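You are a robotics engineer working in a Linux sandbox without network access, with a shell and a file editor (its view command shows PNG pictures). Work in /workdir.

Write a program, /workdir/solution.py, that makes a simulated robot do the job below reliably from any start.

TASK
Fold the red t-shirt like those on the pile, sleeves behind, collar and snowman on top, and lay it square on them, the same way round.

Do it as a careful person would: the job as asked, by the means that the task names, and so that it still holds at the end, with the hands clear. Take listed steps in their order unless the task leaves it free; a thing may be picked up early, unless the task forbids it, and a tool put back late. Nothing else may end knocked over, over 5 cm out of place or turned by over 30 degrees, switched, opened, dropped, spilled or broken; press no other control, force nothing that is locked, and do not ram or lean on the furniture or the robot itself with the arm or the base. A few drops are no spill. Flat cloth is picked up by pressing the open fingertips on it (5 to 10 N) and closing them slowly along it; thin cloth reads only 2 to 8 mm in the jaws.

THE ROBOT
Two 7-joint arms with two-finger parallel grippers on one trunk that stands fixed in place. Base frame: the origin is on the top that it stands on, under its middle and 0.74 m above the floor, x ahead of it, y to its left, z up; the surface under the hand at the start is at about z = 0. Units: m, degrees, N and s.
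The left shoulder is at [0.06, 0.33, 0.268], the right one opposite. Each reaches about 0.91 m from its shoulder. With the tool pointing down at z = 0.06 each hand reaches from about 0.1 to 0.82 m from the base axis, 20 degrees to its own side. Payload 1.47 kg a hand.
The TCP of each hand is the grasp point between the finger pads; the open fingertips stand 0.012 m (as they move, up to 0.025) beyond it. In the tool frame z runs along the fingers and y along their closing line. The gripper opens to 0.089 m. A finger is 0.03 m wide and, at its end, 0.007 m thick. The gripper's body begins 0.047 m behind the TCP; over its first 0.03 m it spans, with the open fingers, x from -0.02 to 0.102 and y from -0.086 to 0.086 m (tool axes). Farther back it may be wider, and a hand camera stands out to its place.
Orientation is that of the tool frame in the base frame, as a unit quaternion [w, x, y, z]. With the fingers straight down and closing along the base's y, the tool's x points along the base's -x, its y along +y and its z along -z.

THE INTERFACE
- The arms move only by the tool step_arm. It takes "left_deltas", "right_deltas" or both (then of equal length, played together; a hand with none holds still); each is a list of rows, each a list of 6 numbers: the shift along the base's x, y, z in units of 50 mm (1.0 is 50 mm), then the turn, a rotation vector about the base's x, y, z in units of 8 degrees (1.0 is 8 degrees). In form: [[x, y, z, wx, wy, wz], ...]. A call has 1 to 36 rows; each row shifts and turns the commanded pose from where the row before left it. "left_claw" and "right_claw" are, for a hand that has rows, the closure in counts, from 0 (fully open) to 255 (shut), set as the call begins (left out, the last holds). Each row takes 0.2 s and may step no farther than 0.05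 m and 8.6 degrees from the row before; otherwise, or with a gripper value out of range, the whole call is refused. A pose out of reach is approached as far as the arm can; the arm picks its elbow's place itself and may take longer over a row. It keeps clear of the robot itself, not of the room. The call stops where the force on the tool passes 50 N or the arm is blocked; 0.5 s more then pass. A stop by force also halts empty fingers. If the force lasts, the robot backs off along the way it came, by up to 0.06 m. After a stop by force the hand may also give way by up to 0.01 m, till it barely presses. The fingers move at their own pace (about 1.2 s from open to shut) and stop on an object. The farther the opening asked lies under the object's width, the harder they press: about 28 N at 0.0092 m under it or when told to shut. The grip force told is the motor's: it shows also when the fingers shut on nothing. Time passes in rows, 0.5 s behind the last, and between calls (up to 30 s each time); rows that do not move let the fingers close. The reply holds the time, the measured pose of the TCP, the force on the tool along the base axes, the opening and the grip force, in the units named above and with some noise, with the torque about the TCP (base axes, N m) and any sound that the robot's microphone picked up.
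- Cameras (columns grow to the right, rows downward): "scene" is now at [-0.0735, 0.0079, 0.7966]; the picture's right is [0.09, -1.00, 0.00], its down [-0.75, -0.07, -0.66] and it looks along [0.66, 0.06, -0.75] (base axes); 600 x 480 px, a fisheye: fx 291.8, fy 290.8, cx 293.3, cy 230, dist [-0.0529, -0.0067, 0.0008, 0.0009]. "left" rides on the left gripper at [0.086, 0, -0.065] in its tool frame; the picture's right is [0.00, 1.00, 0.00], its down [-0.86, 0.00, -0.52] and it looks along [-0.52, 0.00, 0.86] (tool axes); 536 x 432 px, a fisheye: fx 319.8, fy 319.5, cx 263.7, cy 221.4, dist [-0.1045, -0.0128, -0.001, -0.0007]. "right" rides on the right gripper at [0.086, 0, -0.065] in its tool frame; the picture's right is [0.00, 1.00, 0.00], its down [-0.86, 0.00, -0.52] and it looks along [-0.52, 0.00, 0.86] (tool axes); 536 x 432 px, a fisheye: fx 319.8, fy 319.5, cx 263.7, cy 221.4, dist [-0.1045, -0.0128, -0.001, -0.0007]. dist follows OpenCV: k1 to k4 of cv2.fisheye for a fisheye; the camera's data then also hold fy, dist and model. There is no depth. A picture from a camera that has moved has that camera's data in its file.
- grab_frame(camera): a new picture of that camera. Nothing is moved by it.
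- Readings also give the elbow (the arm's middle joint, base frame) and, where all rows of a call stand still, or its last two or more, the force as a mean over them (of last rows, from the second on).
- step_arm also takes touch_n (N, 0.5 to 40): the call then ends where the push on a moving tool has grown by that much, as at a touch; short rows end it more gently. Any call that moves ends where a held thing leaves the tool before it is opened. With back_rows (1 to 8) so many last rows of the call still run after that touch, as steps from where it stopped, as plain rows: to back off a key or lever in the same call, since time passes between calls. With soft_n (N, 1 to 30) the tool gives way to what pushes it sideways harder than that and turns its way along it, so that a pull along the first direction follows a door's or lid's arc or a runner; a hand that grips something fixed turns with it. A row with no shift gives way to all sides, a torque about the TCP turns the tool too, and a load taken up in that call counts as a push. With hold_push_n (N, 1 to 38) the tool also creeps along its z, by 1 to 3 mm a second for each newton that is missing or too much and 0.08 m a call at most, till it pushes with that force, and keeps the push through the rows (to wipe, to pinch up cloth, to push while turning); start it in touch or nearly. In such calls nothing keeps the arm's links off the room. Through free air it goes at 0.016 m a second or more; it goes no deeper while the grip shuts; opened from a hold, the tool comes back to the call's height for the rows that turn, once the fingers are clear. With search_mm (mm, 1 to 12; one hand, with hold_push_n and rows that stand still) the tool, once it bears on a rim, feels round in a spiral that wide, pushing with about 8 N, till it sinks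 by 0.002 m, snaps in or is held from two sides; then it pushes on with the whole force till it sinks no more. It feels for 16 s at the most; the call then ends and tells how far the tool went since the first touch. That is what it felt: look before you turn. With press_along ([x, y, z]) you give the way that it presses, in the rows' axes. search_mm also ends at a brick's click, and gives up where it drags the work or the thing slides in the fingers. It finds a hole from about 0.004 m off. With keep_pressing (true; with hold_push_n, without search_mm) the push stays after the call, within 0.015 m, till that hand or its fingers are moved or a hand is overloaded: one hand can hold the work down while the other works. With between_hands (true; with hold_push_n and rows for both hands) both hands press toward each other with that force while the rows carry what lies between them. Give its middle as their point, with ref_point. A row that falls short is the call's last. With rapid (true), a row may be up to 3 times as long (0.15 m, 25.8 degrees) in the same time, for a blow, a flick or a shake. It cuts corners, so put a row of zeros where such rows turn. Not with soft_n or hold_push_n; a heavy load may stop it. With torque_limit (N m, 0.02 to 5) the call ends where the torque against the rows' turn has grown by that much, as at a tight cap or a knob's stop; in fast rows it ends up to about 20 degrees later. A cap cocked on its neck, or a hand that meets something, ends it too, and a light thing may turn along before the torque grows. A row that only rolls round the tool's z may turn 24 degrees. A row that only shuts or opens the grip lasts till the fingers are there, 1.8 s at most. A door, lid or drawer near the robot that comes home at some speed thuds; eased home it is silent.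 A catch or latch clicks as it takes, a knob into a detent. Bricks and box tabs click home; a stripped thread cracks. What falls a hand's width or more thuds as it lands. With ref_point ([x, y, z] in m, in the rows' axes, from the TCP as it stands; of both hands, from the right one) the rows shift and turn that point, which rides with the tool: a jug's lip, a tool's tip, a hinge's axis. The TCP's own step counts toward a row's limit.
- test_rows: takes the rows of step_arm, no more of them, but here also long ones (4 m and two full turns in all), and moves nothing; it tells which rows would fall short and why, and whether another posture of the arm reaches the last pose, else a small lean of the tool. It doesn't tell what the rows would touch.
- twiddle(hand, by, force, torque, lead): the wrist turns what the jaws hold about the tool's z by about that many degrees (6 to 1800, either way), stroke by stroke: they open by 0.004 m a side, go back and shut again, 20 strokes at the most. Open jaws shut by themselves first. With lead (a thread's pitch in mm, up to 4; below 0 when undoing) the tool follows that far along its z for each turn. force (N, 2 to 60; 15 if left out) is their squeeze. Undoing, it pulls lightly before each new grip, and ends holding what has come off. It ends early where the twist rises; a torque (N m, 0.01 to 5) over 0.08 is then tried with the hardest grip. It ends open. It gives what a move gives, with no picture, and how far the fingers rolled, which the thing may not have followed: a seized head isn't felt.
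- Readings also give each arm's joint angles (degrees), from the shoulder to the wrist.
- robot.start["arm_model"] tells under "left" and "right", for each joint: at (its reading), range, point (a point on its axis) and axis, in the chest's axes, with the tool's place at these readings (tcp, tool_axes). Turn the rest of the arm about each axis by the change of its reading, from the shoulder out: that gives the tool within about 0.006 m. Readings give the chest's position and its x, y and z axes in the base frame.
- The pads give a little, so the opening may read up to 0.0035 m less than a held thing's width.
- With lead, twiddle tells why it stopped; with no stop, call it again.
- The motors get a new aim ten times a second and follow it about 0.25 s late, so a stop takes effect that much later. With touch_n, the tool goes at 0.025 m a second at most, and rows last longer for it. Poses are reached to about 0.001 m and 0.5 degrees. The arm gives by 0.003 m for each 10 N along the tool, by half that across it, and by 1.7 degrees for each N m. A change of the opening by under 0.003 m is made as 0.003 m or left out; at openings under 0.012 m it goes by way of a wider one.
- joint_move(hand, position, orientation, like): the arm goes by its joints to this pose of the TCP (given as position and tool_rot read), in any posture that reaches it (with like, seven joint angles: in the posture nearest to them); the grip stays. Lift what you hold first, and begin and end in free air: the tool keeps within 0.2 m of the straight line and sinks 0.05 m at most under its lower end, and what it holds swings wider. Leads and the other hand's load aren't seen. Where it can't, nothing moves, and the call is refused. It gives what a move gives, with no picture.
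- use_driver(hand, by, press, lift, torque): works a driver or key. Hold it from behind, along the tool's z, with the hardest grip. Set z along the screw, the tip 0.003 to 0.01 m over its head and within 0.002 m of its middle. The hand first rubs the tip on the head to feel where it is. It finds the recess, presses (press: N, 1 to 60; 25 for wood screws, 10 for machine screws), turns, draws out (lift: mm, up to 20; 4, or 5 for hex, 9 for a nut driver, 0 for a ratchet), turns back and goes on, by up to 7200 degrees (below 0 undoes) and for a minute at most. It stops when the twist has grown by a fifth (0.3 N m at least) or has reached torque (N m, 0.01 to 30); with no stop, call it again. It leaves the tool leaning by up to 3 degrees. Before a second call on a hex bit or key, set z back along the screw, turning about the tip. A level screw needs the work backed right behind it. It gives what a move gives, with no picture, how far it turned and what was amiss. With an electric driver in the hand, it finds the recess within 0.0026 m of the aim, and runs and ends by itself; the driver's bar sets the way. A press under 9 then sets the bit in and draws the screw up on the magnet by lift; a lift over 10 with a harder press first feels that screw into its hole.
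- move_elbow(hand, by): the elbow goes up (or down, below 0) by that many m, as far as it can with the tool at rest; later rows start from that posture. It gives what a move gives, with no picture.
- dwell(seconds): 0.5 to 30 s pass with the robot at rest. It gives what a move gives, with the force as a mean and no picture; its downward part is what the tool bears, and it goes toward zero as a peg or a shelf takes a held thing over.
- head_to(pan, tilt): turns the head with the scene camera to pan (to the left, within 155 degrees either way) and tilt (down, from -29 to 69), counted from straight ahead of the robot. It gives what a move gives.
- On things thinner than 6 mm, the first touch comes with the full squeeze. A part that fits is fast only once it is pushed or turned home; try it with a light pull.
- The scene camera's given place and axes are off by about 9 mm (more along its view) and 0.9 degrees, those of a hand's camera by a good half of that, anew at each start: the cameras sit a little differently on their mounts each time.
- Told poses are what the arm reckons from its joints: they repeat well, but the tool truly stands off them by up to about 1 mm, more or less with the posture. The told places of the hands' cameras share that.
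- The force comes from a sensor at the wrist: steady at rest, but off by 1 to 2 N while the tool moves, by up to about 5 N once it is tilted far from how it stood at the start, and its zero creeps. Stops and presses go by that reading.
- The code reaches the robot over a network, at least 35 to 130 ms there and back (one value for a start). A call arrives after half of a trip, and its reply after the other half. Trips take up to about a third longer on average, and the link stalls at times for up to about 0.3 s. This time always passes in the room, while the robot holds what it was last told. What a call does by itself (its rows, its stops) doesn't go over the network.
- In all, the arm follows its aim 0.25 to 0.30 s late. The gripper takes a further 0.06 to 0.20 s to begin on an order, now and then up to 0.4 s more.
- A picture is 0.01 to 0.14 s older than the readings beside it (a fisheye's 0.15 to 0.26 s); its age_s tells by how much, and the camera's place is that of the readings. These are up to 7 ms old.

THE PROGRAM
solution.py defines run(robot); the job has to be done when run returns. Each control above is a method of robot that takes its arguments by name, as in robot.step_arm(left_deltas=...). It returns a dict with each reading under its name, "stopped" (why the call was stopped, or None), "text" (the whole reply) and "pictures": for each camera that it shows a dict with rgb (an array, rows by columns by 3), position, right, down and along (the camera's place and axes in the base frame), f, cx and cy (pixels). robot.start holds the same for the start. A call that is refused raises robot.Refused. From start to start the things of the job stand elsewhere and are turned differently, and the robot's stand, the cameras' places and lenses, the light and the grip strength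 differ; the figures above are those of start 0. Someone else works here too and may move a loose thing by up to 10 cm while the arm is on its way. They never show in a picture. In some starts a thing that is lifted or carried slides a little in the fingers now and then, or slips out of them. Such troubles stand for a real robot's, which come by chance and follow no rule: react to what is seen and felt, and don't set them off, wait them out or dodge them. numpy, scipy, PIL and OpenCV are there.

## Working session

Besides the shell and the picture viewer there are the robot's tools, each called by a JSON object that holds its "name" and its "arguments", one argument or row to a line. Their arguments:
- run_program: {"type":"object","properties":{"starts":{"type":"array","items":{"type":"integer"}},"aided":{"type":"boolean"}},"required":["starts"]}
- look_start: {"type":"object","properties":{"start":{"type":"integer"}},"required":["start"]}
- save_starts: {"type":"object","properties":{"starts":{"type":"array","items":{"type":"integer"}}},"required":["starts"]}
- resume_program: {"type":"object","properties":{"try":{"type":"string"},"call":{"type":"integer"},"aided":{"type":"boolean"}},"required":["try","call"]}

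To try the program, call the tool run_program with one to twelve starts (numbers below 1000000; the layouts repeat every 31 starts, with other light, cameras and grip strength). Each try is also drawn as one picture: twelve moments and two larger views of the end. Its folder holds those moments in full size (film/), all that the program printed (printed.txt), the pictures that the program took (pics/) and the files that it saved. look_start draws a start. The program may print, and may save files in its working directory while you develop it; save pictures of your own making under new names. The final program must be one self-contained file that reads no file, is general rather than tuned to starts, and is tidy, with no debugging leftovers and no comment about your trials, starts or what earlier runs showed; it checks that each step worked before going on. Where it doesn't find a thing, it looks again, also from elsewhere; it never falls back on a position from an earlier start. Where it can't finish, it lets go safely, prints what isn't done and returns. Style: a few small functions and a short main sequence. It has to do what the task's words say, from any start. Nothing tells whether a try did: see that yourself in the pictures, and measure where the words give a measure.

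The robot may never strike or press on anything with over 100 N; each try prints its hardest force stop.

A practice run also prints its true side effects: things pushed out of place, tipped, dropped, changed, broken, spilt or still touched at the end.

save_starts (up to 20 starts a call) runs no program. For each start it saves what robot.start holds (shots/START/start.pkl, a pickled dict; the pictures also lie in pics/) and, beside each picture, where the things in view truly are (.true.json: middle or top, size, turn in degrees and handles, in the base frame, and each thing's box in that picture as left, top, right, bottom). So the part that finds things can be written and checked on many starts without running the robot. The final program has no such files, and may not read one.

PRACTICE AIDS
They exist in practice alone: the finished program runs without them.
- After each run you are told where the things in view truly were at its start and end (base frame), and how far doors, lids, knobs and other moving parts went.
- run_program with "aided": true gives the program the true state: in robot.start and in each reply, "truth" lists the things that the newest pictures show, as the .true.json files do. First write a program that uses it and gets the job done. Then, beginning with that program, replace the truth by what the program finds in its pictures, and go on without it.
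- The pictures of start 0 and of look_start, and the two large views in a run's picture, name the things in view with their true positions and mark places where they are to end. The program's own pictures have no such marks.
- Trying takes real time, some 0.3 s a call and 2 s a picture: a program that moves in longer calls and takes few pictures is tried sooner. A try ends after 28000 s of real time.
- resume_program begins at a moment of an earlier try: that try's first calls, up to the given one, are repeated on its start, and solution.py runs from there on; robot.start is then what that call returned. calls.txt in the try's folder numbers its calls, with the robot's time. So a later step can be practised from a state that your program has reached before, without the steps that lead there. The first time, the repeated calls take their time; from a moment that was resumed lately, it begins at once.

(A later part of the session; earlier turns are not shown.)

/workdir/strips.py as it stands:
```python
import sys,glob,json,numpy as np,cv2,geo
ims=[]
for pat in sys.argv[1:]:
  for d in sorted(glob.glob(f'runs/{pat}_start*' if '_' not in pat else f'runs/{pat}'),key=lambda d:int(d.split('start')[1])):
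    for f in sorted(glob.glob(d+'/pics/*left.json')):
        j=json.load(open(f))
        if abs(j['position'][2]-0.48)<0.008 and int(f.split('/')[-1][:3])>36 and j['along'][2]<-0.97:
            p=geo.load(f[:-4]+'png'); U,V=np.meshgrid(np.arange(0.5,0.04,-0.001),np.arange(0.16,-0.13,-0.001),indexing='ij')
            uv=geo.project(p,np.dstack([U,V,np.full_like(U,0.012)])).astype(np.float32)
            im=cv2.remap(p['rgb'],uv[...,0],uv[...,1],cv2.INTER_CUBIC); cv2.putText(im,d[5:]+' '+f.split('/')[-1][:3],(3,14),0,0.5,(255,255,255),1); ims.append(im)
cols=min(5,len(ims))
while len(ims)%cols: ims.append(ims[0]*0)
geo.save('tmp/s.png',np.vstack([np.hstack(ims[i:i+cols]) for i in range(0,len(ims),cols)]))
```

{"name": "run_program", "arguments": {
  "starts": [33,35,39,37,43,32,7,12,1,16,24,9]
}}

```text
start 33: the program ran to its end; ended at 131 s after 73 calls; force stops 0; side effects: none; picture: runs/037_start33/film.png
truly, at the start (base frame, m): red t-shirt middle [0.255, -0.03, 0.002], its own corners (two of the hem, then the upper outer ends) [[0.473, -0.163, 0.002], [0.446, 0.137, 0.003], [0.134, 0.19, 0.003], [0.174, -0.269, 0.003]], the middle of its top edge [0.076, -0.046, 0.002], 100% lying open; folded red t-shirt middle [0.281, 0.327, 0.051], turned 79.0 degrees; folded red t-shirt middle [0.284, 0.334, 0.03], turned 80.0 degrees; yarn peg middle [0.253, -0.52, 0.065], turned 90.0 degrees; folded red t-shirt middle [0.278, 0.329, 0.01], turned 78.0 degrees; yarn peg middle [0.253, -0.575, 0.065], turned 90.0 degrees; yarn peg middle [0.197, -0.52, 0.065], turned 90.0 degrees; swift arm middle [0.37, -0.63, 0.008], turned 90.0 degrees; yarn peg middle [0.197, -0.575, 0.065], turned 90.0 degrees
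truly, at the end (base frame, m): red t-shirt middle [0.282, 0.328, 0.074], its own corners (two of the hem, then the upper outer ends) [[0.188, 0.315, 0.07], [0.205, 0.388, 0.066], [0.239, 0.361, 0.073], [0.217, 0.349, 0.077]], the middle of its top edge [0.184, 0.345, 0.066], 29% lying open; folded red t-shirt middle [0.281, 0.327, 0.051], turned 79.0 degrees; yarn peg middle [0.253, -0.52, 0.065], turned 90.0 degrees; folded red t-shirt middle [0.284, 0.334, 0.03], turned 80.0 degrees; yarn peg middle [0.197, -0.52, 0.065], turned 90.0 degrees; folded red t-shirt middle [0.278, 0.329, 0.01], turned 78.0 degrees; yarn peg middle [0.253, -0.575, 0.065], turned 90.0 degrees; yarn peg middle [0.197, -0.575, 0.065], turned 90.0 degrees; peg block middle [0.225, -0.59, 0.015], turned 90.0 degrees; swift arm middle [0.37, -0.63, 0.008], turned 90.0 degrees
Done: the shirt lies folded on the pile.

start 35: the program ran to its end; ended at 140 s after 73 calls; force stops 0; side effects: none; picture: runs/037_start35/film.png
truly, at the start (base frame, m): red t-shirt middle [0.255, -0.03, 0.002], its own corners (two of the hem, then the upper outer ends) [[0.473, -0.163, 0.002], [0.446, 0.137, 0.003], [0.134, 0.19, 0.003], [0.174, -0.269, 0.003]], the middle of its top edge [0.076, -0.046, 0.002], 100% lying open; folded red t-shirt middle [0.309, 0.38, 0.051], turned 96.0 degrees; folded red t-shirt middle [0.309, 0.384, 0.03], turned 97.0 degrees; folded red t-shirt middle [0.304, 0.377, 0.01], turned 94.0 degrees; yarn peg middle [0.253, -0.52, 0.065], turned 90.0 degrees
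truly, at the end (base frame, m): red t-shirt middle [0.309, 0.381, 0.073], its own corners (two of the hem, then the upper outer ends) [[0.226, 0.307, 0.068], [0.219, 0.413, 0.073], [0.266, 0.374, 0.066], [0.251, 0.377, 0.066]], the middle of its top edge [0.213, 0.373, 0.066], 31% lying open; folded red t-shirt middle [0.309, 0.38, 0.051], turned 96.0 degrees; yarn peg middle [0.253, -0.52, 0.065], turned 90.0 degrees; folded red t-shirt middle [0.309, 0.384, 0.03], turned 97.0 degrees; yarn peg middle [0.197, -0.52, 0.065], turned 90.0 degrees; folded red t-shirt middle [0.304, 0.377, 0.01], turned 94.0 degrees; yarn peg middle [0.253, -0.575, 0.065], turned 90.0 degrees; yarn peg middle [0.197, -0.575, 0.065], turned 90.0 degrees; peg block middle [0.225, -0.59, 0.015], turned 90.0 degrees; swift arm middle [0.37, -0.63, 0.008], turned 90.0 degrees
Not done: the shirt lies folded on the pile, but is out of square by 3.4 cm.

start 39: the program ran to its end; ended at 138 s after 73 calls; force stops 0; side effects: none; picture: runs/037_start39/film.png
truly, at the start (base frame, m): red t-shirt middle [0.255, -0.03, 0.002], its own corners (two of the hem, then the upper outer ends) [[0.473, -0.163, 0.002], [0.446, 0.137, 0.003], [0.134, 0.19, 0.003], [0.174, -0.269, 0.003]], the middle of its top edge [0.076, -0.046, 0.002], 100% lying open; folded red t-shirt middle [0.293, 0.384, 0.051], turned 88.0 degrees; folded red t-shirt middle [0.293, 0.391, 0.03], turned 89.0 degrees; folded red t-shirt middle [0.288, 0.385, 0.01], turned 87.0 degrees; yarn peg middle [0.253, -0.52, 0.065], turned 90.0 degrees; yarn peg middle [0.197, -0.52, 0.065], turned 90.0 degrees
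truly, at the end (base frame, m): red t-shirt middle [0.296, 0.388, 0.074], its own corners (two of the hem, then the upper outer ends) [[0.209, 0.368, 0.069], [0.204, 0.444, 0.068], [0.242, 0.392, 0.066], [0.24, 0.419, 0.078]], the middle of its top edge [0.198, 0.384, 0.067], 28% lying open; folded red t-shirt middle [0.293, 0.384, 0.051], turned 88.0 degrees; yarn peg middle [0.253, -0.52, 0.065], turned 90.0 degrees; folded red t-shirt middle [0.293, 0.391, 0.03], turned 89.0 degrees; yarn peg middle [0.197, -0.52, 0.065], turned 90.0 degrees; folded red t-shirt middle [0.288, 0.385, 0.01], turned 87.0 degrees; yarn peg middle [0.253, -0.575, 0.065], turned 90.0 degrees; yarn peg middle [0.197, -0.575, 0.065], turned 90.0 degrees; peg block middle [0.225, -0.59, 0.015], turned 90.0 degrees; swift arm middle [0.37, -0.63, 0.008], turned 90.0 degrees
Done: the shirt lies folded on the pile.

start 37: the program ran to its end; ended at 131 s after 73 calls; force stops 0; side effects: none; picture: runs/037_start37/film.png
truly, at the start (base frame, m): red t-shirt middle [0.255, -0.03, 0.002], its own corners (two of the hem, then the upper outer ends) [[0.473, -0.163, 0.002], [0.446, 0.137, 0.003], [0.134, 0.19, 0.003], [0.174, -0.269, 0.003]], the middle of its top edge [0.076, -0.046, 0.002], 100% lying open; folded red t-shirt middle [0.364, 0.334, 0.051], turned 88.0 degrees; folded red t-shirt middle [0.365, 0.341, 0.03], turned 89.0 degrees; folded red t-shirt middle [0.36, 0.335, 0.01], turned 86.0 degrees; yarn peg middle [0.253, -0.52, 0.065], turned 90.0 degrees
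truly, at the end (base frame, m): red t-shirt middle [0.372, 0.337, 0.074], its own corners (two of the hem, then the upper outer ends) [[0.284, 0.3, 0.071], [0.285, 0.369, 0.069], [0.338, 0.354, 0.069], [0.325, 0.361, 0.083]], the middle of its top edge [0.274, 0.342, 0.064], 30% lying open; folded red t-shirt middle [0.364, 0.334, 0.051], turned 88.0 degrees; yarn peg middle [0.253, -0.52, 0.065], turned 90.0 degrees; folded red t-shirt middle [0.365, 0.341, 0.03], turned 89.0 degrees; yarn peg middle [0.197, -0.52, 0.065], turned 90.0 degrees; folded red t-shirt middle [0.36, 0.335, 0.01], turned 86.0 degrees; yarn peg middle [0.253, -0.575, 0.065], turned 90.0 degrees; yarn peg middle [0.197, -0.575, 0.065], turned 90.0 degrees; peg block middle [0.225, -0.59, 0.015], turned 90.0 degrees; swift arm middle [0.37, -0.63, 0.008], turned 90.0 degrees
Done: the shirt lies folded on the pile.

start 43: the program ran to its end; ended at 133 s after 73 calls; force stops 0; side effects: none; picture: runs/037_start43/film.png
truly, at the start (base frame, m): red t-shirt middle [0.255, -0.03, 0.002], its own corners (two of the hem, then the upper outer ends) [[0.473, -0.163, 0.002], [0.446, 0.137, 0.003], [0.134, 0.19, 0.003], [0.174, -0.269, 0.003]], the middle of its top edge [0.076, -0.046, 0.002], 100% lying open; folded red t-shirt middle [0.369, 0.286, 0.051], turned 94.0 degrees; folded red t-shirt middle [0.369, 0.289, 0.03], turned 95.0 degrees; folded red t-shirt middle [0.364, 0.285, 0.01], turned 93.0 degrees; yarn peg middle [0.253, -0.52, 0.065], turned 90.0 degrees; yarn peg middle [0.197, -0.52, 0.065], turned 90.0 degrees; yarn peg middle [0.253, -0.575, 0.065], turned 90.0 degrees
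truly, at the end (base frame, m): red t-shirt middle [0.371, 0.288, 0.073], its own corners (two of the hem, then the upper outer ends) [[0.285, 0.256, 0.067], [0.273, 0.321, 0.068], [0.321, 0.276, 0.071], [0.312, 0.302, 0.072]], the middle of its top edge [0.273, 0.274, 0.071], 29% lying open; folded red t-shirt middle [0.369, 0.286, 0.051], turned 94.0 degrees; yarn peg middle [0.253, -0.52, 0.065], turned 90.0 degrees; folded red t-shirt middle [0.369, 0.289, 0.03], turned 95.0 degrees; yarn peg middle [0.197, -0.52, 0.065], turned 90.0 degrees; folded red t-shirt middle [0.364, 0.285, 0.01], turned 93.0 degrees; yarn peg middle [0.253, -0.575, 0.065], turned 90.0 degrees; yarn peg middle [0.197, -0.575, 0.065], turned 90.0 degrees; peg block middle [0.225, -0.59, 0.015], turned 90.0 degrees; swift arm middle [0.37, -0.63, 0.008], turned 90.0 degrees
Done: the shirt lies folded on the pile.

start 32: the program ran to its end; ended at 133 s after 73 calls; force stops 0; side effects: none; picture: runs/037_start32/film.png
truly, at the start (base frame, m): red t-shirt middle [0.255, 0.02, 0.002], its own corners (two of the hem, then the upper outer ends) [[0.473, -0.113, 0.002], [0.446, 0.187, 0.003], [0.134, 0.24, 0.003], [0.174, -0.219, 0.003]], the middle of its top edge [0.076, 0.004, 0.002], 100% lying open; folded red t-shirt middle [0.25, 0.424, 0.051], turned 70.0 degrees; folded red t-shirt middle [0.256, 0.431, 0.03], turned 71.0 degrees; folded red t-shirt middle [0.25, 0.427, 0.01], turned 68.0 degrees; yarn peg middle [0.253, -0.47, 0.065], turned 90.0 degrees; yarn peg middle [0.197, -0.47, 0.065], turned 90.0 degrees
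truly, at the end (base frame, m): red t-shirt middle [0.252, 0.423, 0.073], its own corners (two of the hem, then the upper outer ends) [[0.157, 0.416, 0.073], [0.181, 0.482, 0.071], [0.217, 0.448, 0.067], [0.169, 0.429, 0.071]], the middle of its top edge [0.163, 0.469, 0.069], 30% lying open; yarn peg middle [0.253, -0.47, 0.065], turned 90.0 degrees; folded red t-shirt middle [0.25, 0.424, 0.051], turned 70.0 degrees; yarn peg middle [0.197, -0.47, 0.065], turned 90.0 degrees; yarn peg middle [0.253, -0.525, 0.065], turned 90.0 degrees; folded red t-shirt middle [0.256, 0.431, 0.03], turned 71.0 degrees; yarn peg middle [0.197, -0.525, 0.065], turned 90.0 degrees; folded red t-shirt middle [0.25, 0.427, 0.01], turned 68.0 degrees; peg block middle [0.225, -0.54, 0.015], turned 90.0 degrees; swift arm middle [0.37, -0.58, 0.008], turned 90.0 degrees
Not done: the shirt lies folded on the pile, but is out of square by 2.8 cm.

start 7: the program ran to its end; ended at 135 s after 73 calls; force stops 0; side effects: none; picture: runs/037_start7/film.png
truly, at the start (base frame, m): red t-shirt middle [0.255, -0.03, 0.002], its own corners (two of the hem, then the upper outer ends) [[0.473, -0.163, 0.002], [0.446, 0.137, 0.003], [0.134, 0.19, 0.003], [0.174, -0.269, 0.003]], the middle of its top edge [0.076, -0.046, 0.002], 100% lying open; folded red t-shirt middle [0.322, 0.289, 0.051], turned 83.0 degrees; folded red t-shirt middle [0.325, 0.296, 0.03], turned 84.0 degrees; folded red t-shirt middle [0.319, 0.29, 0.01], turned 81.0 degrees; yarn peg middle [0.253, -0.52, 0.065], turned 90.0 degrees; yarn peg middle [0.197, -0.52, 0.065], turned 90.0 degrees
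truly, at the end (base frame, m): red t-shirt middle [0.329, 0.29, 0.074], its own corners (two of the hem, then the upper outer ends) [[0.232, 0.255, 0.068], [0.242, 0.323, 0.071], [0.284, 0.273, 0.065], [0.3, 0.333, 0.075]], the middle of its top edge [0.229, 0.303, 0.068], 28% lying open; folded red t-shirt middle [0.322, 0.289, 0.051], turned 83.0 degrees; yarn peg middle [0.253, -0.52, 0.065], turned 90.0 degrees; folded red t-shirt middle [0.325, 0.296, 0.03], turned 84.0 degrees; yarn peg middle [0.197, -0.52, 0.065], turned 90.0 degrees; folded red t-shirt middle [0.319, 0.29, 0.01], turned 81.0 degrees; yarn peg middle [0.253, -0.575, 0.065], turned 90.0 degrees; yarn peg middle [0.197, -0.575, 0.065], turned 90.0 degrees; peg block middle [0.225, -0.59, 0.015], turned 90.0 degrees; swift arm middle [0.37, -0.63, 0.008], turned 90.0 degrees
Done: the shirt lies folded on the pile.

start 12: the program ran to its end; ended at 126 s after 73 calls; force stops 0; side effects: none; picture: runs/037_start12/film.png
truly, at the start (base frame, m): red t-shirt middle [0.255, -0.03, 0.002], its own corners (two of the hem, then the upper outer ends) [[0.473, -0.163, 0.002], [0.446, 0.137, 0.003], [0.134, 0.19, 0.003], [0.174, -0.269, 0.003]], the middle of its top edge [0.076, -0.046, 0.002], 100% lying open; folded red t-shirt middle [0.369, 0.286, 0.051], turned 94.0 degrees; folded red t-shirt middle [0.369, 0.289, 0.03], turned 95.0 degrees; folded red t-shirt middle [0.364, 0.285, 0.01], turned 93.0 degrees; yarn peg middle [0.253, -0.52, 0.065], turned 90.0 degrees; yarn peg middle [0.197, -0.52, 0.065], turned 90.0 degrees; yarn peg middle [0.253, -0.575, 0.065], turned 90.0 degrees
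truly, at the end (base frame, m): red t-shirt middle [0.374, 0.288, 0.074], its own corners (two of the hem, then the upper outer ends) [[0.291, 0.241, 0.07], [0.283, 0.321, 0.069], [0.327, 0.305, 0.072], [0.325, 0.308, 0.083]], the middle of its top edge [0.276, 0.281, 0.064], 29% lying open; folded red t-shirt middle [0.369, 0.286, 0.051], turned 94.0 degrees; yarn peg middle [0.253, -0.52, 0.065], turned 90.0 degrees; folded red t-shirt middle [0.369, 0.289, 0.03], turned 95.0 degrees; yarn peg middle [0.197, -0.52, 0.065], turned 90.0 degrees; folded red t-shirt middle [0.364, 0.285, 0.01], turned 93.0 degrees; yarn peg middle [0.253, -0.575, 0.065], turned 90.0 degrees; yarn peg middle [0.197, -0.575, 0.065], turned 90.0 degrees; peg block middle [0.225, -0.59, 0.015], turned 90.0 degrees; swift arm middle [0.37, -0.63, 0.008], turned 90.0 degrees
Done: the shirt lies folded on the pile.

start 1: the program ran to its end; ended at 147 s after 75 calls; force stops 0; side effects: none; picture: runs/037_start1/film.png
truly, at the start (base frame, m): red t-shirt middle [0.255, 0.02, 0.002], its own corners (two of the hem, then the upper outer ends) [[0.473, -0.113, 0.002], [0.446, 0.187, 0.003], [0.134, 0.24, 0.003], [0.174, -0.219, 0.003]], the middle of its top edge [0.076, 0.004, 0.002], 100% lying open; folded red t-shirt middle [0.25, 0.424, 0.051], turned 70.0 degrees; folded red t-shirt middle [0.256, 0.431, 0.03], turned 71.0 degrees; folded red t-shirt middle [0.25, 0.427, 0.01], turned 68.0 degrees
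truly, at the end (base frame, m): red t-shirt middle [0.255, 0.425, 0.073], its own corners (two of the hem, then the upper outer ends) [[0.152, 0.409, 0.065], [0.186, 0.498, 0.068], [0.217, 0.455, 0.065], [0.205, 0.454, 0.074]], the middle of its top edge [0.166, 0.466, 0.066], 30% lying open; yarn peg middle [0.253, -0.47, 0.065], turned 90.0 degrees; folded red t-shirt middle [0.25, 0.424, 0.051], turned 70.0 degrees; yarn peg middle [0.197, -0.47, 0.065], turned 90.0 degrees; yarn peg middle [0.253, -0.525, 0.065], turned 90.0 degrees; folded red t-shirt middle [0.256, 0.431, 0.03], turned 71.0 degrees; yarn peg middle [0.197, -0.525, 0.065], turned 90.0 degrees; folded red t-shirt middle [0.25, 0.427, 0.01], turned 68.0 degrees; peg block middle [0.225, -0.54, 0.015], turned 90.0 degrees; swift arm middle [0.37, -0.58, 0.008], turned 90.0 degrees
Done: the shirt lies folded on the pile.

start 16: the program ran to its end; ended at 211 s after 154 calls; force stops 0; side effects: none; picture: runs/037_start16/film.png
truly, at the start (base frame, m): red t-shirt middle [0.255, -0.03, 0.002], its own corners (two of the hem, then the upper outer ends) [[0.473, -0.163, 0.002], [0.446, 0.137, 0.003], [0.134, 0.19, 0.003], [0.174, -0.269, 0.003]], the middle of its top edge [0.076, -0.046, 0.002], 100% lying open; folded red t-shirt middle [0.276, 0.336, 0.051], turned 121.0 degrees; folded red t-shirt middle [0.275, 0.346, 0.03], turned 122.0 degrees; folded red t-shirt middle [0.274, 0.337, 0.01], turned 120.0 degrees; yarn peg middle [0.253, -0.52, 0.065], turned 90.0 degrees; yarn peg middle [0.197, -0.52, 0.065], turned 90.0 degrees; yarn peg middle [0.253, -0.575, 0.065], turned 90.0 degrees
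truly, at the end (base frame, m): red t-shirt middle [0.292, 0.008, 0.019], its own corners (two of the hem, then the upper outer ends) [[0.308, -0.086, 0.002], [0.291, 0.053, 0.002], [0.325, 0.003, 0.006], [0.304, 0.017, 0.004]], the middle of its top edge [0.244, 0.017, 0.002], 21% lying open; yarn peg middle [0.253, -0.52, 0.065], turned 90.0 degrees; folded red t-shirt middle [0.276, 0.336, 0.051], turned 121.0 degrees; yarn peg middle [0.197, -0.52, 0.065], turned 90.0 degrees; folded red t-shirt middle [0.275, 0.346, 0.03], turned 122.0 degrees; yarn peg middle [0.253, -0.575, 0.065], turned 90.0 degrees; folded red t-shirt middle [0.274, 0.337, 0.01], turned 120.0 degrees; yarn peg middle [0.197, -0.575, 0.065], turned 90.0 degrees; peg block middle [0.225, -0.59, 0.015], turned 90.0 degrees; swift arm middle [0.37, -0.63, 0.008], turned 90.0 degrees
Trouble: forced
Trouble: joint_move was refused: it found no way there; nothing moved
Trouble: joint_move was refused: it found no way there; nothing moved
Trouble: joint_move was refused: it found no way there; nothing moved
Trouble: joint_move was refused: it found no way there; nothing moved
Not done: the shirt does not lie folded on the pile.

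start 24: the program ran to its end; ended at 161 s after 114 calls; force stops 0; side effects: none; picture: runs/037_start24/film.png
truly, at the start (base frame, m): red t-shirt middle [0.255, -0.03, 0.002], its own corners (two of the hem, then the upper outer ends) [[0.473, -0.163, 0.002], [0.446, 0.137, 0.003], [0.134, 0.19, 0.003], [0.174, -0.269, 0.003]], the middle of its top edge [0.076, -0.046, 0.002], 100% lying open; folded red t-shirt middle [0.272, 0.386, 0.051], turned 115.0 degrees; folded red t-shirt middle [0.272, 0.392, 0.03], turned 116.0 degrees; folded red t-shirt middle [0.269, 0.383, 0.01], turned 114.0 degrees; yarn peg middle [0.253, -0.52, 0.065], turned 90.0 degrees; yarn peg middle [0.197, -0.52, 0.065], turned 90.0 degrees; yarn peg middle [0.253, -0.575, 0.065], turned 90.0 degrees; yarn peg middle [0.197, -0.575, 0.065], turned 90.0 degrees
truly, at the end (base frame, m): red t-shirt middle [0.258, -0.041, 0.006], its own corners (two of the hem, then the upper outer ends) [[0.46, -0.084, 0.002], [0.45, 0.098, 0.002], [0.137, 0.149, 0.004], [0.165, -0.145, 0.001]], the middle of its top edge [0.084, -0.082, 0.015], 76% lying open; yarn peg middle [0.253, -0.52, 0.065], turned 90.0 degrees; yarn peg middle [0.197, -0.52, 0.065], turned 90.0 degrees; yarn peg middle [0.253, -0.575, 0.065], turned 90.0 degrees; yarn peg middle [0.197, -0.575, 0.065], turned 90.0 degrees; peg block middle [0.225, -0.59, 0.015], turned 90.0 degrees; swift arm middle [0.37, -0.63, 0.008], turned 90.0 degrees
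Trouble: forced
Trouble: the shirt lies neither flat nor as a straight strip
Trouble: the shirt lies neither flat nor as a straight strip
Trouble: the shirt lies neither flat nor as a straight strip
Trouble: the shirt lies neither flat nor as a straight strip
Trouble: the shirt lies neither flat nor as a straight strip
Not done: the shirt does not lie folded on the pile.

start 9: the program ran to its end; ended at 156 s after 92 calls; force stops 0; side effects: none; picture: runs/037_start9/film.png
truly, at the start (base frame, m): red t-shirt middle [0.255, -0.03, 0.002], its own corners (two of the hem, then the upper outer ends) [[0.473, -0.163, 0.002], [0.446, 0.137, 0.003], [0.134, 0.19, 0.003], [0.174, -0.269, 0.003]], the middle of its top edge [0.076, -0.046, 0.002], 100% lying open; folded red t-shirt middle [0.318, 0.307, 0.051], turned 115.0 degrees; folded red t-shirt middle [0.317, 0.313, 0.03], turned 116.0 degrees; folded red t-shirt middle [0.314, 0.304, 0.01], turned 113.0 degrees; yarn peg middle [0.253, -0.52, 0.065], turned 90.0 degrees; yarn peg middle [0.197, -0.52, 0.065], turned 90.0 degrees
truly, at the end (base frame, m): red t-shirt middle [0.323, 0.31, 0.073], its own corners (two of the hem, then the upper outer ends) [[0.264, 0.212, 0.071], [0.227, 0.305, 0.07], [0.275, 0.297, 0.066], [0.272, 0.303, 0.079]], the middle of its top edge [0.241, 0.261, 0.07], 29% lying open; folded red t-shirt middle [0.318, 0.307, 0.051], turned 115.0 degrees; yarn peg middle [0.253, -0.52, 0.065], turned 90.0 degrees; folded red t-shirt middle [0.317, 0.313, 0.03], turned 116.0 degrees; yarn peg middle [0.197, -0.52, 0.065], turned 90.0 degrees; folded red t-shirt middle [0.314, 0.304, 0.01], turned 113.0 degrees; yarn peg middle [0.253, -0.575,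 0.065], turned 90.0 degrees; yarn peg middle [0.197, -0.575, 0.065], turned 90.0 degrees; peg block middle [0.225, -0.59, 0.015], turned 90.0 degrees; swift arm middle [0.37, -0.63, 0.008], turned 90.0 degrees
Trouble: the shirt or the pile has been moved
Done: the shirt lies folded on the pile.
```

```bash
cd /workdir; python3 uv.py 037; python3 strips.py 037; for d in runs/037_*; do echo $d; grep -E "nearest|measure" $d/log.txt | tail -7 | awk '{print}' | grep -E "top=0.012|measure_pile"; done
```

```text
runs/037_start1
   nearest c=[0.272, 0.01] yaw=0.5 L=0.384 W=0.167 span=0.168 rag=0.001 motif=[-0.079, 0.001] top=0.012
   measure_pile c=[0.247, 0.425] yaw=-20.9 L=0.201 W=0.172 span=0.194 rag=0.012 motif=[0.014, 0.003] top=0.083
runs/037_start12
   measure_pile c=[0.369, 0.289] yaw=4.4 L=0.190 W=0.166 span=0.175 rag=0.005 motif=[0.017, -0.0] top=0.055
   nearest c=[0.271, 0.014] yaw=0.4 L=0.384 W=0.170 span=0.173 rag=0.003 motif=[-0.078, -0.002] top=0.012
   measure_pile c=[0.369, 0.289] yaw=5.7 L=0.196 W=0.173 span=0.192 rag=0.010 motif=[0.008, -0.0] top=0.083
runs/037_start16
   measure_pile c=[0.277, 0.338] yaw=31.6 L=0.189 W=0.165 span=0.173 rag=0.004 motif=[0.017, 0.001] top=0.060
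   measure_pile c=[0.277, 0.338] yaw=31.6 L=0.189 W=0.166 span=0.173 rag=0.004 motif=[0.017, 0.001] top=0.060
runs/037_start24
   measure_pile c=[0.274, 0.388] yaw=25.2 L=0.188 W=0.164 span=0.172 rag=0.005 motif=[0.017, 0.0] top=0.058
   measure_pile c=[0.274, 0.388] yaw=25.2 L=0.187 W=0.164 span=0.172 rag=0.004 motif=[0.017, 0.0] top=0.059
runs/037_start32
   measure_pile c=[0.251, 0.429] yaw=-19.3 L=0.189 W=0.168 span=0.174 rag=0.004 motif=[0.017, -0.002] top=0.059
   nearest c=[0.273, 0.012] yaw=1.5 L=0.388 W=0.163 span=0.168 rag=0.004 motif=[-0.078, -0.0] top=0.012
   measure_pile c=[0.242, 0.429] yaw=-18.3 L=0.211 W=0.172 span=0.202 rag=0.020 motif=[0.016, 0.004] top=0.081
runs/037_start33
   measure_pile c=[0.283, 0.331] yaw=-10.5 L=0.189 W=0.166 span=0.174 rag=0.004 motif=[0.017, -0.002] top=0.061
   nearest c=[0.276, 0.01] yaw=1.2 L=0.389 W=0.155 span=0.161 rag=0.003 motif=[-0.078, 0.002] top=0.012
   measure_pile c=[0.276, 0.329] yaw=-7.1 L=0.204 W=0.159 span=0.188 rag=0.015 motif=[0.014, 0.0] top=0.087
runs/037_start35
   measure_pile c=[0.307, 0.383] yaw=6.4 L=0.188 W=0.165 span=0.173 rag=0.005 motif=[0.017, -0.001] top=0.058
   nearest c=[0.276, 0.012] yaw=0.1 L=0.382 W=0.167 span=0.172 rag=0.005 motif=[-0.078, -0.002] top=0.012
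   measure_pile c=[0.299, 0.381] yaw=10.1 L=0.204 W=0.172 span=0.207 rag=0.019 motif=[0.015, 0.001] top=0.081
runs/037_start37
   measure_pile c=[0.366, 0.336] yaw=-2.2 L=0.187 W=0.164 span=0.172 rag=0.005 motif=[0.017, -0.001] top=0.060
   nearest c=[0.271, 0.012] yaw=0.2 L=0.386 W=0.168 span=0.170 rag=0.002 motif=[-0.079, 0.0] top=0.012
   measure_pile c=[0.365, 0.336] yaw=-1.3 L=0.195 W=0.167 span=0.184 rag=0.009 motif=[0.008, 0.001] top=0.088
runs/037_start39
   measure_pile c=[0.293, 0.387] yaw=-1.1 L=0.189 W=0.164 span=0.172 rag=0.004 motif=[0.016, -0.0] top=0.058
   nearest c=[0.276, 0.01] yaw=2.0 L=0.386 W=0.153 span=0.159 rag=0.004 motif=[-0.079, 0.003] top=0.012
   measure_pile c=[0.287, 0.387] yaw=0.8 L=0.201 W=0.156 span=0.187 rag=0.018 motif=[0.014, -0.002] top=0.083
runs/037_start43
   measure_pile c=[0.37, 0.288] yaw=4.3 L=0.187 W=0.165 span=0.172 rag=0.004 motif=[0.017, -0.001] top=0.060
   nearest c=[0.271, 0.011] yaw=1.1 L=0.389 W=0.158 span=0.164 rag=0.004 motif=[-0.074, -0.002] top=0.012
   measure_pile c=[0.363, 0.285] yaw=8.0 L=0.201 W=0.162 span=0.193 rag=0.020 motif=[0.016, -0.003] top=0.082
runs/037_start7
   measure_pile c=[0.324, 0.291] yaw=-6.9 L=0.189 W=0.166 span=0.174 rag=0.004 motif=[0.018, -0.001] top=0.058
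   nearest c=[0.273, 0.012] yaw=0.8 L=0.387 W=0.162 span=0.166 rag=0.003 motif=[-0.079, 0.001] top=0.012
   measure_pile c=[0.319, 0.292] yaw=-7.2 L=0.204 W=0.163 span=0.182 rag=0.010 motif=[0.015, -0.002] top=0.084
runs/037_start9
   measure_pile c=[0.316, 0.309] yaw=25.1 L=0.189 W=0.165 span=0.173 rag=0.004 motif=[0.017, -0.0] top=0.057
   nearest c=[0.272, 0.012] yaw=1.6 L=0.380 W=0.166 span=0.177 rag=0.008 motif=[-0.073, -0.002] top=0.012
   measure_pile c=[0.317, 0.303] yaw=32.4 L=0.203 W=0.167 span=0.196 rag=0.017 motif=[0.016, -0.0] top=0.082
```

View /workdir/tmp/e.png

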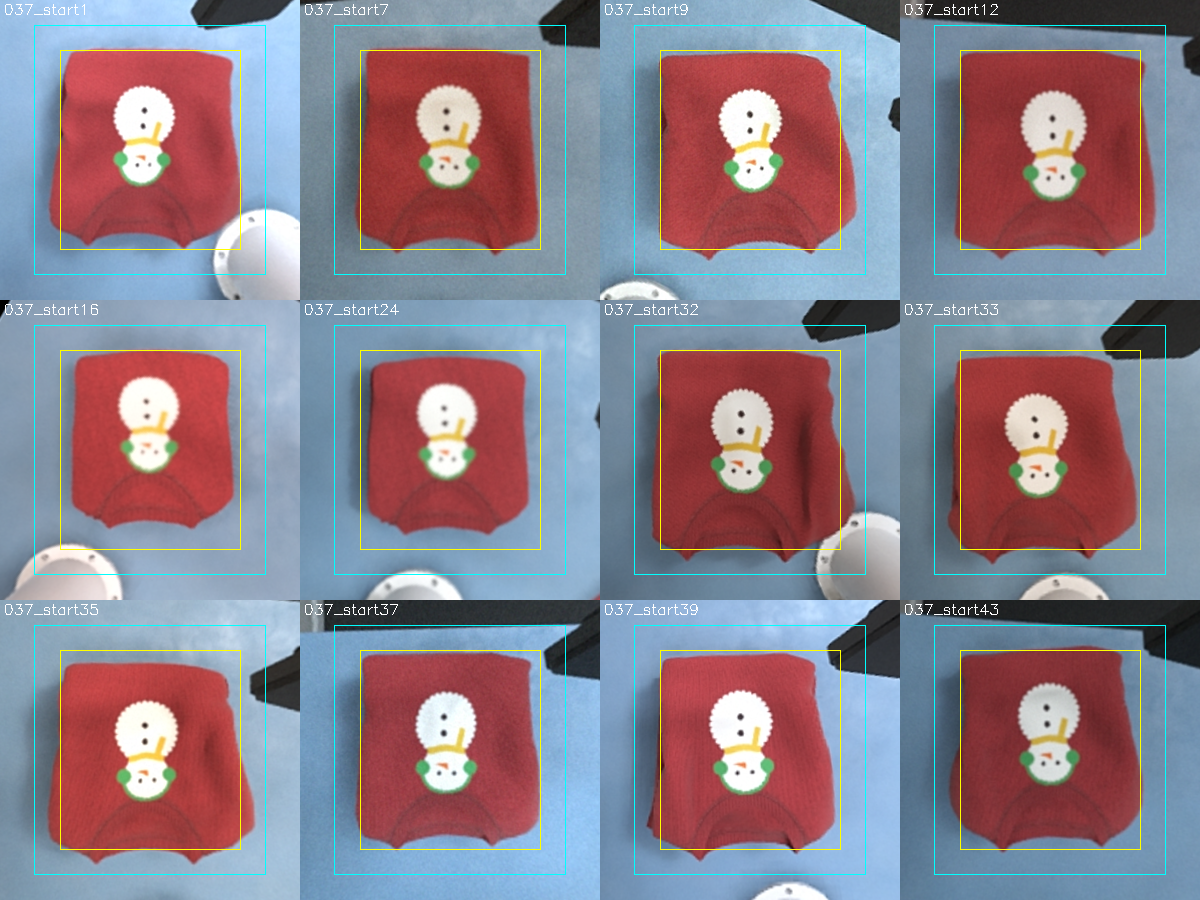

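View /workdir/tmp/s.png

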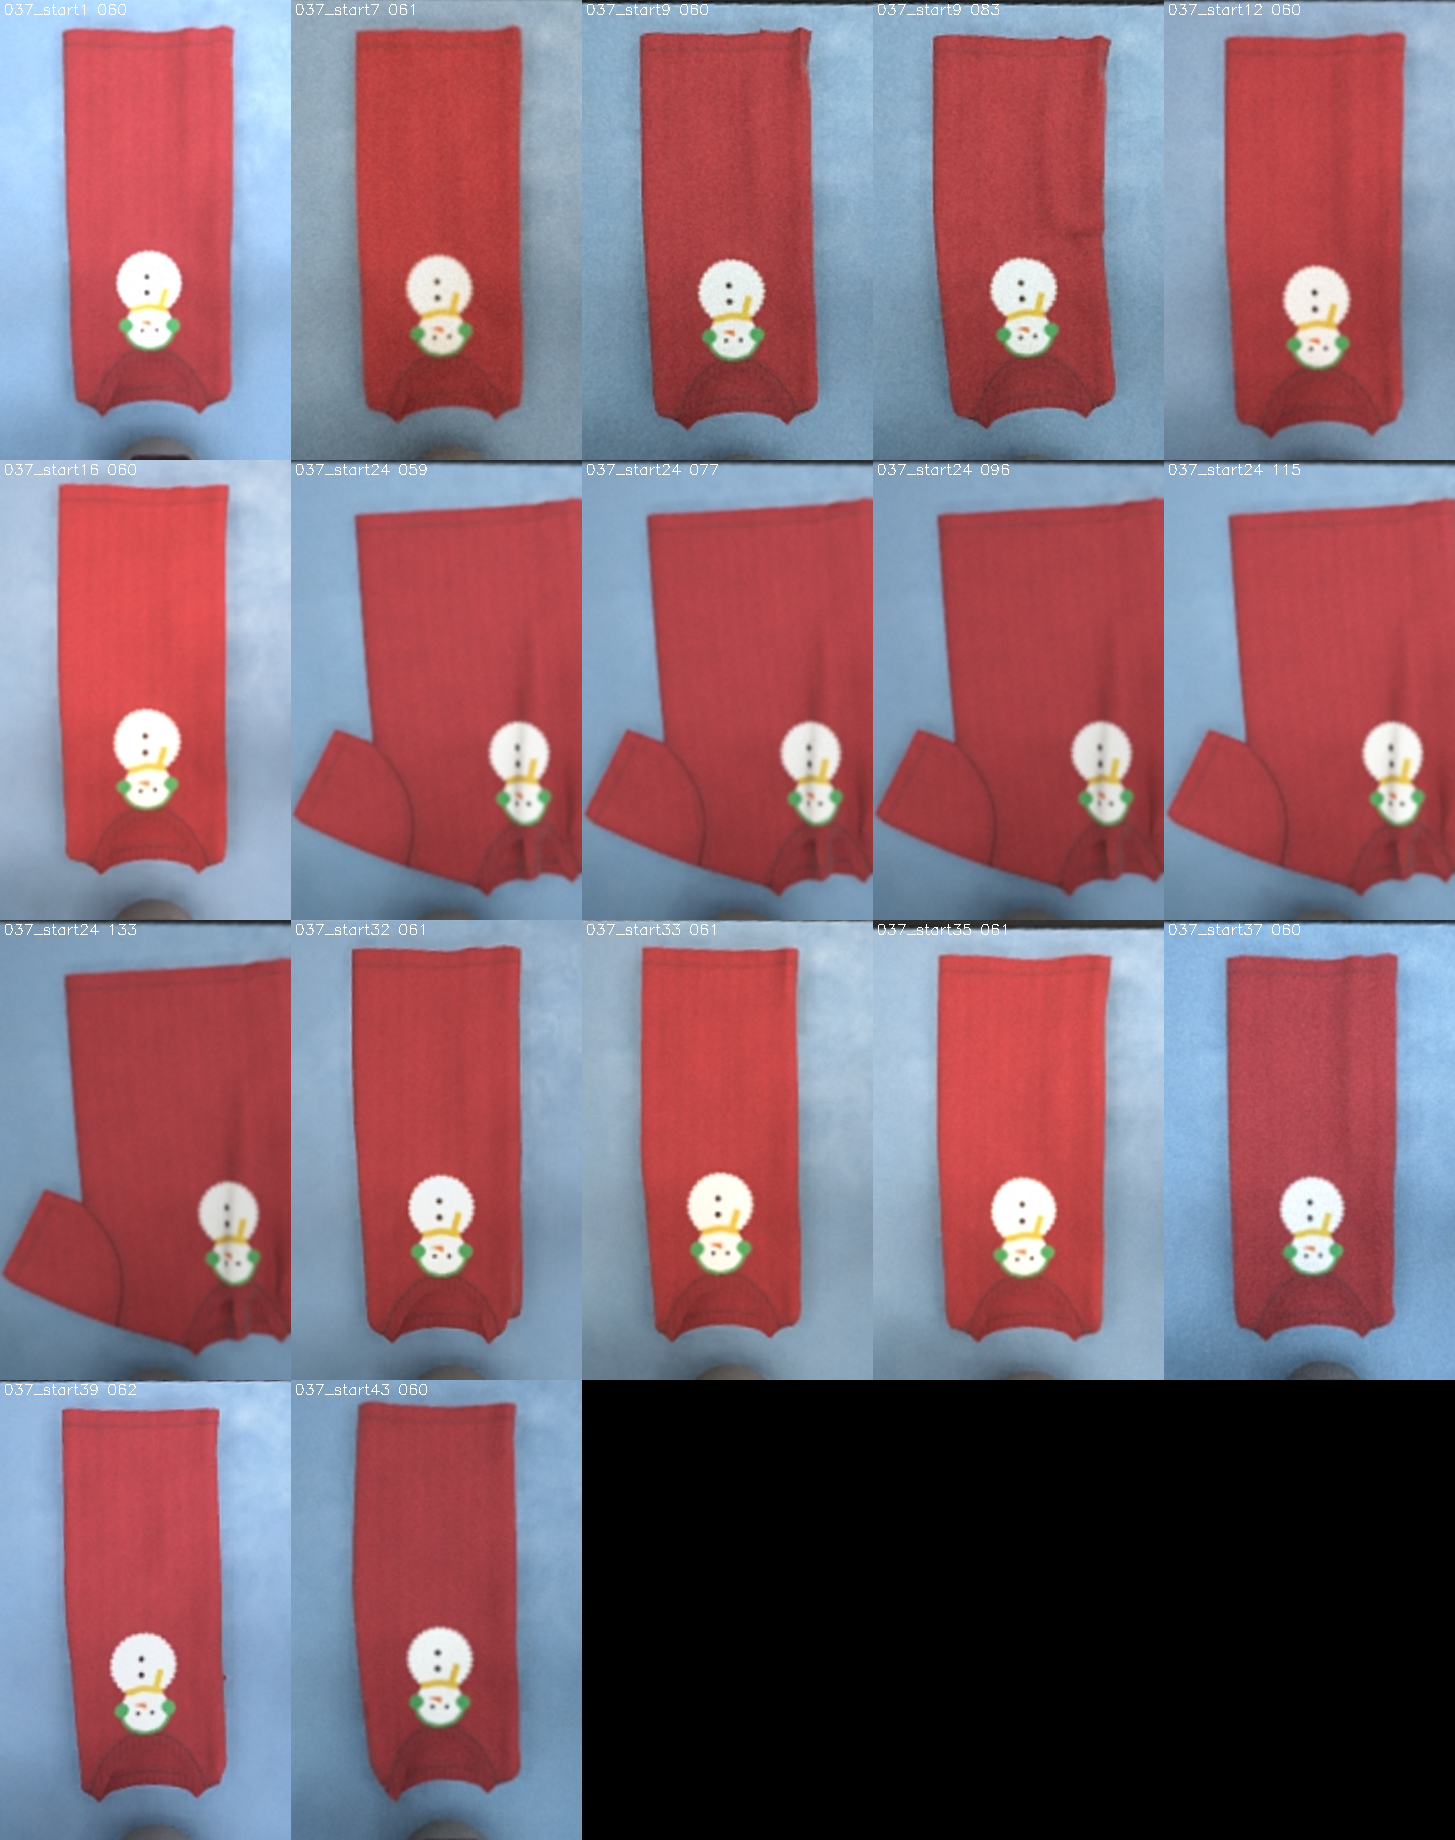

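```bash
cd /workdir && cat runs/037_start35/calls.txt | sed -n 45,75p | cut -c1-150; ls runs/037_start35/film runs/037_start35/pics | head -60 | tr '\n' ' '; for s in 35 37 7 43 12 32; do echo $s; grep -E "step_arm" runs/037_start$s/log.txt | tail -12 | head -9 | sed -E 's/q\[[^]]*\]//g' | cut -c1-150 | sed -n '2,4p;8p'; done; cat bx.sh; cat e_b.py; head -c 600 e1.py e2.py e3.py e4.py e5.py
```

```text
45 84.1 s dwell
46 84.2 s grab_frame
47 88.3 s joint_move
48 89.4 s dwell
49 89.5 s grab_frame
50 93.1 s joint_move
51 95.0 s joint_move
52 97.1 s step_arm
53 97.2 s grab_frame
54 100.2 s step_arm
55 105.9 s step_arm
56 107.6 s step_arm
57 113.2 s step_arm
58 113.3 s grab_frame
59 114.9 s step_arm
60 120.1 s step_arm
61 121.8 s step_arm
62 124.0 s step_arm
63 126.8 s step_arm
64 128.8 s joint_move
65 131.3 s joint_move
66 133.8 s step_arm
67 135.3 s joint_move
68 136.4 s dwell
69 136.5 s grab_frame
70 137.9 s joint_move
71 139.0 s dwell
72 139.2 s grab_frame
73 139.8 s grab_frame
runs/037_start35/film: 00_0s.png 01_12s.png 02_30s.png 03_44s.png 04_55s.png 05_70s.png 06_84s.png 07_95s.png 08_106s.png 09_113s.png 10_134s.png 11_140s.png  runs/037_start35/pics: 000_left.json 000_left.png 000_right.json 000_right.png 000_scene.json 000_scene.png 006_scene.json 006_scene.png 010_left.json 010_left.png 014_left.json 014_left.png 017_left.json 017_left.png 021_left.json 021_left.png 024_left.json 024_left.png 028_left.json 028_left.png 033_scene.json 033_scene.png 050_scene.json 050_scene.png 053_left.json 053_left.png 057_left.json 057_left.png 061_left.json 061_left.png 066_scene.json 066_scene.png 073_scene.json 073_scene.png 087_left.json 087_left.png 090_left.json 090_left.png 091_scene.json 091_scene.png 35
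52 step_arm t=97.1  | l [0.284,0.076,0.04] Fx0.6 Fz0.0 w0.0476 g0.0  | r [0.285,-0.054,0.037] Fx-0.4 Fz0.3 w0.0473 g0.1 
54 step_arm t=100.2  | l [0.285,0.076,0.028] Fx-0.5 Fz7.2 w0.0473 g0.3  | r [0.285,-0.054,0.031] Fx-0.5 Fz7.2 w0.0473 g0.5 
55 step_arm t=105.9  | l [0.286,0.075,0.03] Fx0.3 Fz6.7 w0.0075 g11.1  | r [0.285,-0.053,0.033] Fx-0.8 Fz6.2 w0.0065 g17.6 
60 step_arm t=120.1  | l [0.389,0.457,0.103] Fx-0.2 Fz0.5 w0.0073 g9.8  | r [0.401,0.322,0.1] Fx-1.7 Fz1.1 w0.0052 g27.7 
37
52 step_arm t=93.8  | l [0.278,0.077,0.04] Fx-0.1 Fz0.2 w0.0468 g0.0  | r [0.28,-0.054,0.037] Fx-0.6 Fz0.1 w0.0468 g0.0 
54 step_arm t=96.3  | l [0.279,0.077,0.028] Fx-0.6 Fz7.6 w0.0473 g1.5  | r [0.28,-0.054,0.03] Fx0.0 Fz4.5 w0.0468 g0.3 
55 step_arm t=98.5  | l [0.28,0.076,0.03] Fx-0.1 Fz6.9 w0.0072 g17.9  | r [0.28,-0.053,0.032] Fx-1.5 Fz8.6 w0.0072 g23.0 
60 step_arm t=112.0  | l [0.458,0.399,0.106] Fx-0.2 Fz0.2 w0.0067 g17.4  | r [0.451,0.262,0.1] Fx-0.7 Fz0.2 w0.0067 g22.2 
7
52 step_arm t=97.5  | l [0.28,0.075,0.04] Fx0.2 Fz0.0 w0.0469 g0.0  | r [0.283,-0.05,0.037] Fx-0.1 Fz0.2 w0.0472 g0.1 
54 step_arm t=100.2  | l [0.281,0.074,0.028] Fx-1.2 Fz7.1 w0.0475 g1.4  | r [0.284,-0.05,0.03] Fx-0.9 Fz7.4 w0.0475 g1.1 
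55 step_arm t=102.3  | l [0.282,0.074,0.03] Fx-0.7 Fz7.8 w0.0069 g23.1  | r [0.284,-0.049,0.031] Fx-0.8 Fz8.5 w0.0069 g18.0 
60 step_arm t=115.8  | l [0.421,0.342,0.104] Fx-0.3 Fz-0.2 w0.0069 g22.8  | r [0.403,0.213,0.1] Fx-0.3 Fz0.3 w0.0063 g16.4 
43
52 step_arm t=96.0  | l [0.278,0.072,0.04] Fx0.1 Fz0.4 w0.0468 g0.1  | r [0.281,-0.051,0.037] Fx0.0 Fz0.1 w0.0472 g0.0 
54 step_arm t=98.5  | l [0.279,0.071,0.028] Fx-1.3 Fz6.8 w0.0472 g0.7  | r [0.282,-0.05,0.03] Fx-0.4 Fz5.9 w0.0472 g1.1 
55 step_arm t=100.7  | l [0.28,0.07,0.03] Fx1.1 Fz6.5 w0.0064 g17.0  | r [0.281,-0.05,0.032] Fx-1.7 Fz8.7 w0.0068 g19.0 
60 step_arm t=114.0  | l [0.454,0.356,0.105] Fx-0.3 Fz0.3 w0.0048 g28.1  | r [0.461,0.228,0.1] Fx-0.5 Fz0.1 w0.006 g16.6 
12
52 step_arm t=90.7  | l [0.278,0.081,0.04] Fx-0.2 Fz0.1 w0.0465 g0.1  | r [0.281,-0.053,0.037] Fx0.4 Fz0.5 w0.0472 g0.0 
54 step_arm t=93.2  | l [0.279,0.08,0.028] Fx0.0 Fz5.5 w0.0469 g0.4  | r [0.28,-0.052,0.03] Fx0.3 Fz5.6 w0.0472 g0.0 
55 step_arm t=95.2  | l [0.28,0.079,0.03] Fx0.1 Fz6.8 w0.0076 g20.3  | r [0.281,-0.051,0.032] Fx0.2 Fz6.0 w0.0069 g20.1 
60 step_arm t=108.0  | l [0.454,0.363,0.101] Fx-0.2 Fz0.8 w0.0069 g19.3  | r [0.463,0.225,0.096] Fx-1.4 Fz2.3 w0.0069 g20.0 
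32
52 step_arm t=89.9  | l [0.279,0.076,0.04] Fx-0.1 Fz-0.1 w0.0468 g0.0  | r [0.282,-0.051,0.037] Fx0.4 Fz0.2 w0.0468 g0.1 
54 step_arm t=92.5  | l [0.279,0.075,0.028] Fx-0.6 Fz7.5 w0.0473 g0.5  | r [0.283,-0.049,0.03] Fx-0.3 Fz7.1 w0.0473 g0.5 
55 step_arm t=98.1  | l [0.28,0.074,0.03] Fx1.1 Fz5.8 w0.0072 g18.1  | r [0.283,-0.05,0.031] Fx-1.0 Fz9.1 w0.0065 g13.4 
60 step_arm t=113.2  | l [0.358,0.457,0.104] Fx-0.5 Fz0.1 w0.0067 g16.3  | r [0.311,0.334,0.1] Fx0.3 Fz0.1 w0.0053 g28.3 
cat sol.py harness.py exp.py $1 > solution.py; echo "Q=dict($2)" >> solution.py; python3 -m py_compile solution.py
def experiment(rig,spy,shirt,bed):
    P['twist']=Q.get('twist',8); width=0.162
    end = 0.01 - width / 2; body = width - 0.011; turn0 = end + body + 0.04
    tr,tl=end+body+Q['over_r'],end+body+Q['over_l']
    def L(f,z,lean=0):
        zz=z if isinstance(z,tuple) else (z,z)
        return {'right':lengthwise(bed,f(tr),zz[0],lean)['right'],'left':lengthwise(bed,f(tl),zz[1],lean)['left']}
    H=Q.get('H',body+0.02)
    rig.move(L(lambda t:t-Q['run'],rig.hanging+0.02)); rig.move(L(lambda t:t-Q['run2'], rig.hanging-Q['dip']), step=0.015); spy.truth(spy.grab_frame(camera='scene')); rig.move(L(lambda t:t,H), step=0.015)
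    T=lambda:spy.truth(spy.grab_frame(camera='scene'))
    T()
    rig.move(L(lambda t:t-0.55*body, 0.02 + Q['h1']*body, 1), step=0.015); T()
    rig.move(L(lambda t:t-0.88*body, Q['h2'], 1), step=0.015); T()
    rig.move(L(lambda t:end, 0.045, 1), step=0.015); T()
    rig.release()
    rig.move(lengthwise(bed, end - 0.015, 0.085, 1), lengthwise(bed, end, 0.16))
    finish(rig,spy)
==> e1.py <==
def run(robot):
    a=R(robot); t=time.time()
    print([m for m in dir(robot) if not m.startswith('_')])
    a.call('head_to',pan=0,tilt=65); print(a.last['text'])
    a.go(left=([0.36,0.35,0.22],ori(0)),right=([0.36,-0.05,0.25],ori(0)))
    print(a.last['text'],a.last.keys(),a.last.get('pictures',{}).keys())
    a.pic('left'); a.pic('right')
    a.go(left=([0.20,0.35,0.15],ori(0,(0,-45,0))),right=([0.40,-0.11,0.04],ori(5)),claw=120)
    a.pic('left'); a.pic('right')
    a.go(right=([0.40,-0.11,0.0],None),step=0.005,kw=dict(touch_n=4)); print(a.last['text'])
    a.still(['right'],3,hold_push_
==> e2.py <==
def run(robot):
    a=R(robot)
    a.go(right=[([.38,-.2,.25],ori(-90)),([.3,-.2,.2],ori(-175))],step=0.045,turn=8.5)
    print(a.last['text'])
    for p in ([.115,-.133],[.1,-.133],[.13,-.133],[.15,-.133],[.09,-.1],[.115,-.05],[.1,0.04]):
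        print(p); a.test(right=[([*p,.1],ori(-175)),([*p,.025],ori(-175)),([*p,.15],ori(-175)),([*p,.25],ori(-175)),([*p,.35],ori(-175))])
    for p in ([.1,.045],[.12,.045],[.14,.045],[.1,0.1]):
        print(p); a.test(left=[([.3,.1,.2],ori(90)),([*p,.1],ori(185)),([*p,.025],ori(185)),([*p,.15],ori(185)),([*p,.25],ori(185)),([*p,.35],ori(185))])

==> e3.py <==
def run(robot):
    a=R(robot); t=time.time()
    o,u,v=frame(shirt_truth(robot.start))
    b=Bar(o,u,0.04,0.355)
    a.call('head_to',pan=0,tilt=65)
    a.go(right=[([.36,-.25,.25],ori(-90)),([.25,-.2,.2],ori(-175))],left=[([.45,.1,.2],ori(90)),([.45,.05,.18],ori(185))],step=0.045,turn=8.5,claw=135)
    a.go(**b.at((-0.09,0.1),(-0.09,0.032)))
    a.still(B,5,hold_push_n=7)
    a.still(B,4,claw=255,hold_push_n=7)
    pics(a)
    a.go(**b.at((-0.09,0.05),(-0.06,0.12)),step=0.02)
    pics(a)
    a.go(**b.at((-0.03,0.25),(-0.06,0.35)),step=0.02)
    pics(a)
    a.go(**b.at((-0.05,0.32),(0.11,0.18
==> e4.py <==
def run(robot):
    a=R(robot); t=time.time()
    zt,roll,zf,vf={5.2:(0.195,0,0.035,-0.055),-22.5:(0.195,12,0.05,-0.055),26.0:(0.205,12,0.035,-0.065)}[robot.start['head pan, tilt'][0]]
    o,u,v=frame(shirt_truth(robot.start))
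    b=Bar(o,u,0.04,0.355)
    a.call('head_to',pan=0,tilt=65)
    a.go(right=[([.36,-.25,.25],ori(-90)),([.25,-.2,.2],ori(-175))],left=[([.45,.1,.2],ori(90)),([.45,.05,.18],ori(185))],step=0.045,turn=8.5,claw=135)
    a.go(**b.at((-0.09,0.1),(-0.09,0.032)))
    a.still(B,4,hold_push_n=7)
    a.still(B,1,claw=255,hold_push_n=7)
    a.go(**b.at((-0.09,0.05),(-0.06,0.12),(-
==> e5.py <==
PILES=[((0.276,0.336),31),((0.272,0.386),25),((0.25,0.424),-20),((0.286,0.363),-28),((0.28,0.35),22),((0.357,0.366),7),((0.269,0.375),2)]
def run(robot):
    a=R(robot)
    neck=np.array([0.08,-0.031]); al=4.0; u,v=axes(al); c=neck+u[:2]*0.195
    T=25; W=0.058
    def both(c,al,*w): return dict(left=[hand2(c,al,du,W,z,ro,-5) for du,z,ro in w],right=[hand2(c,al,du,-W,z+0.003,ro,T) for du,z,ro in w])
    a.go(left=hand2(c,al,0,W+0.05,0.2),right=hand2(c,al,0,-W-0.05,0.2,0,T),claw=120,step=0.045,turn=8.5)
    a.go(**both(c,al,(0,0.12,0),(0,0.042,0)))
    pics(a)
    a.still(B,5,hold_push_n=7,pres
```

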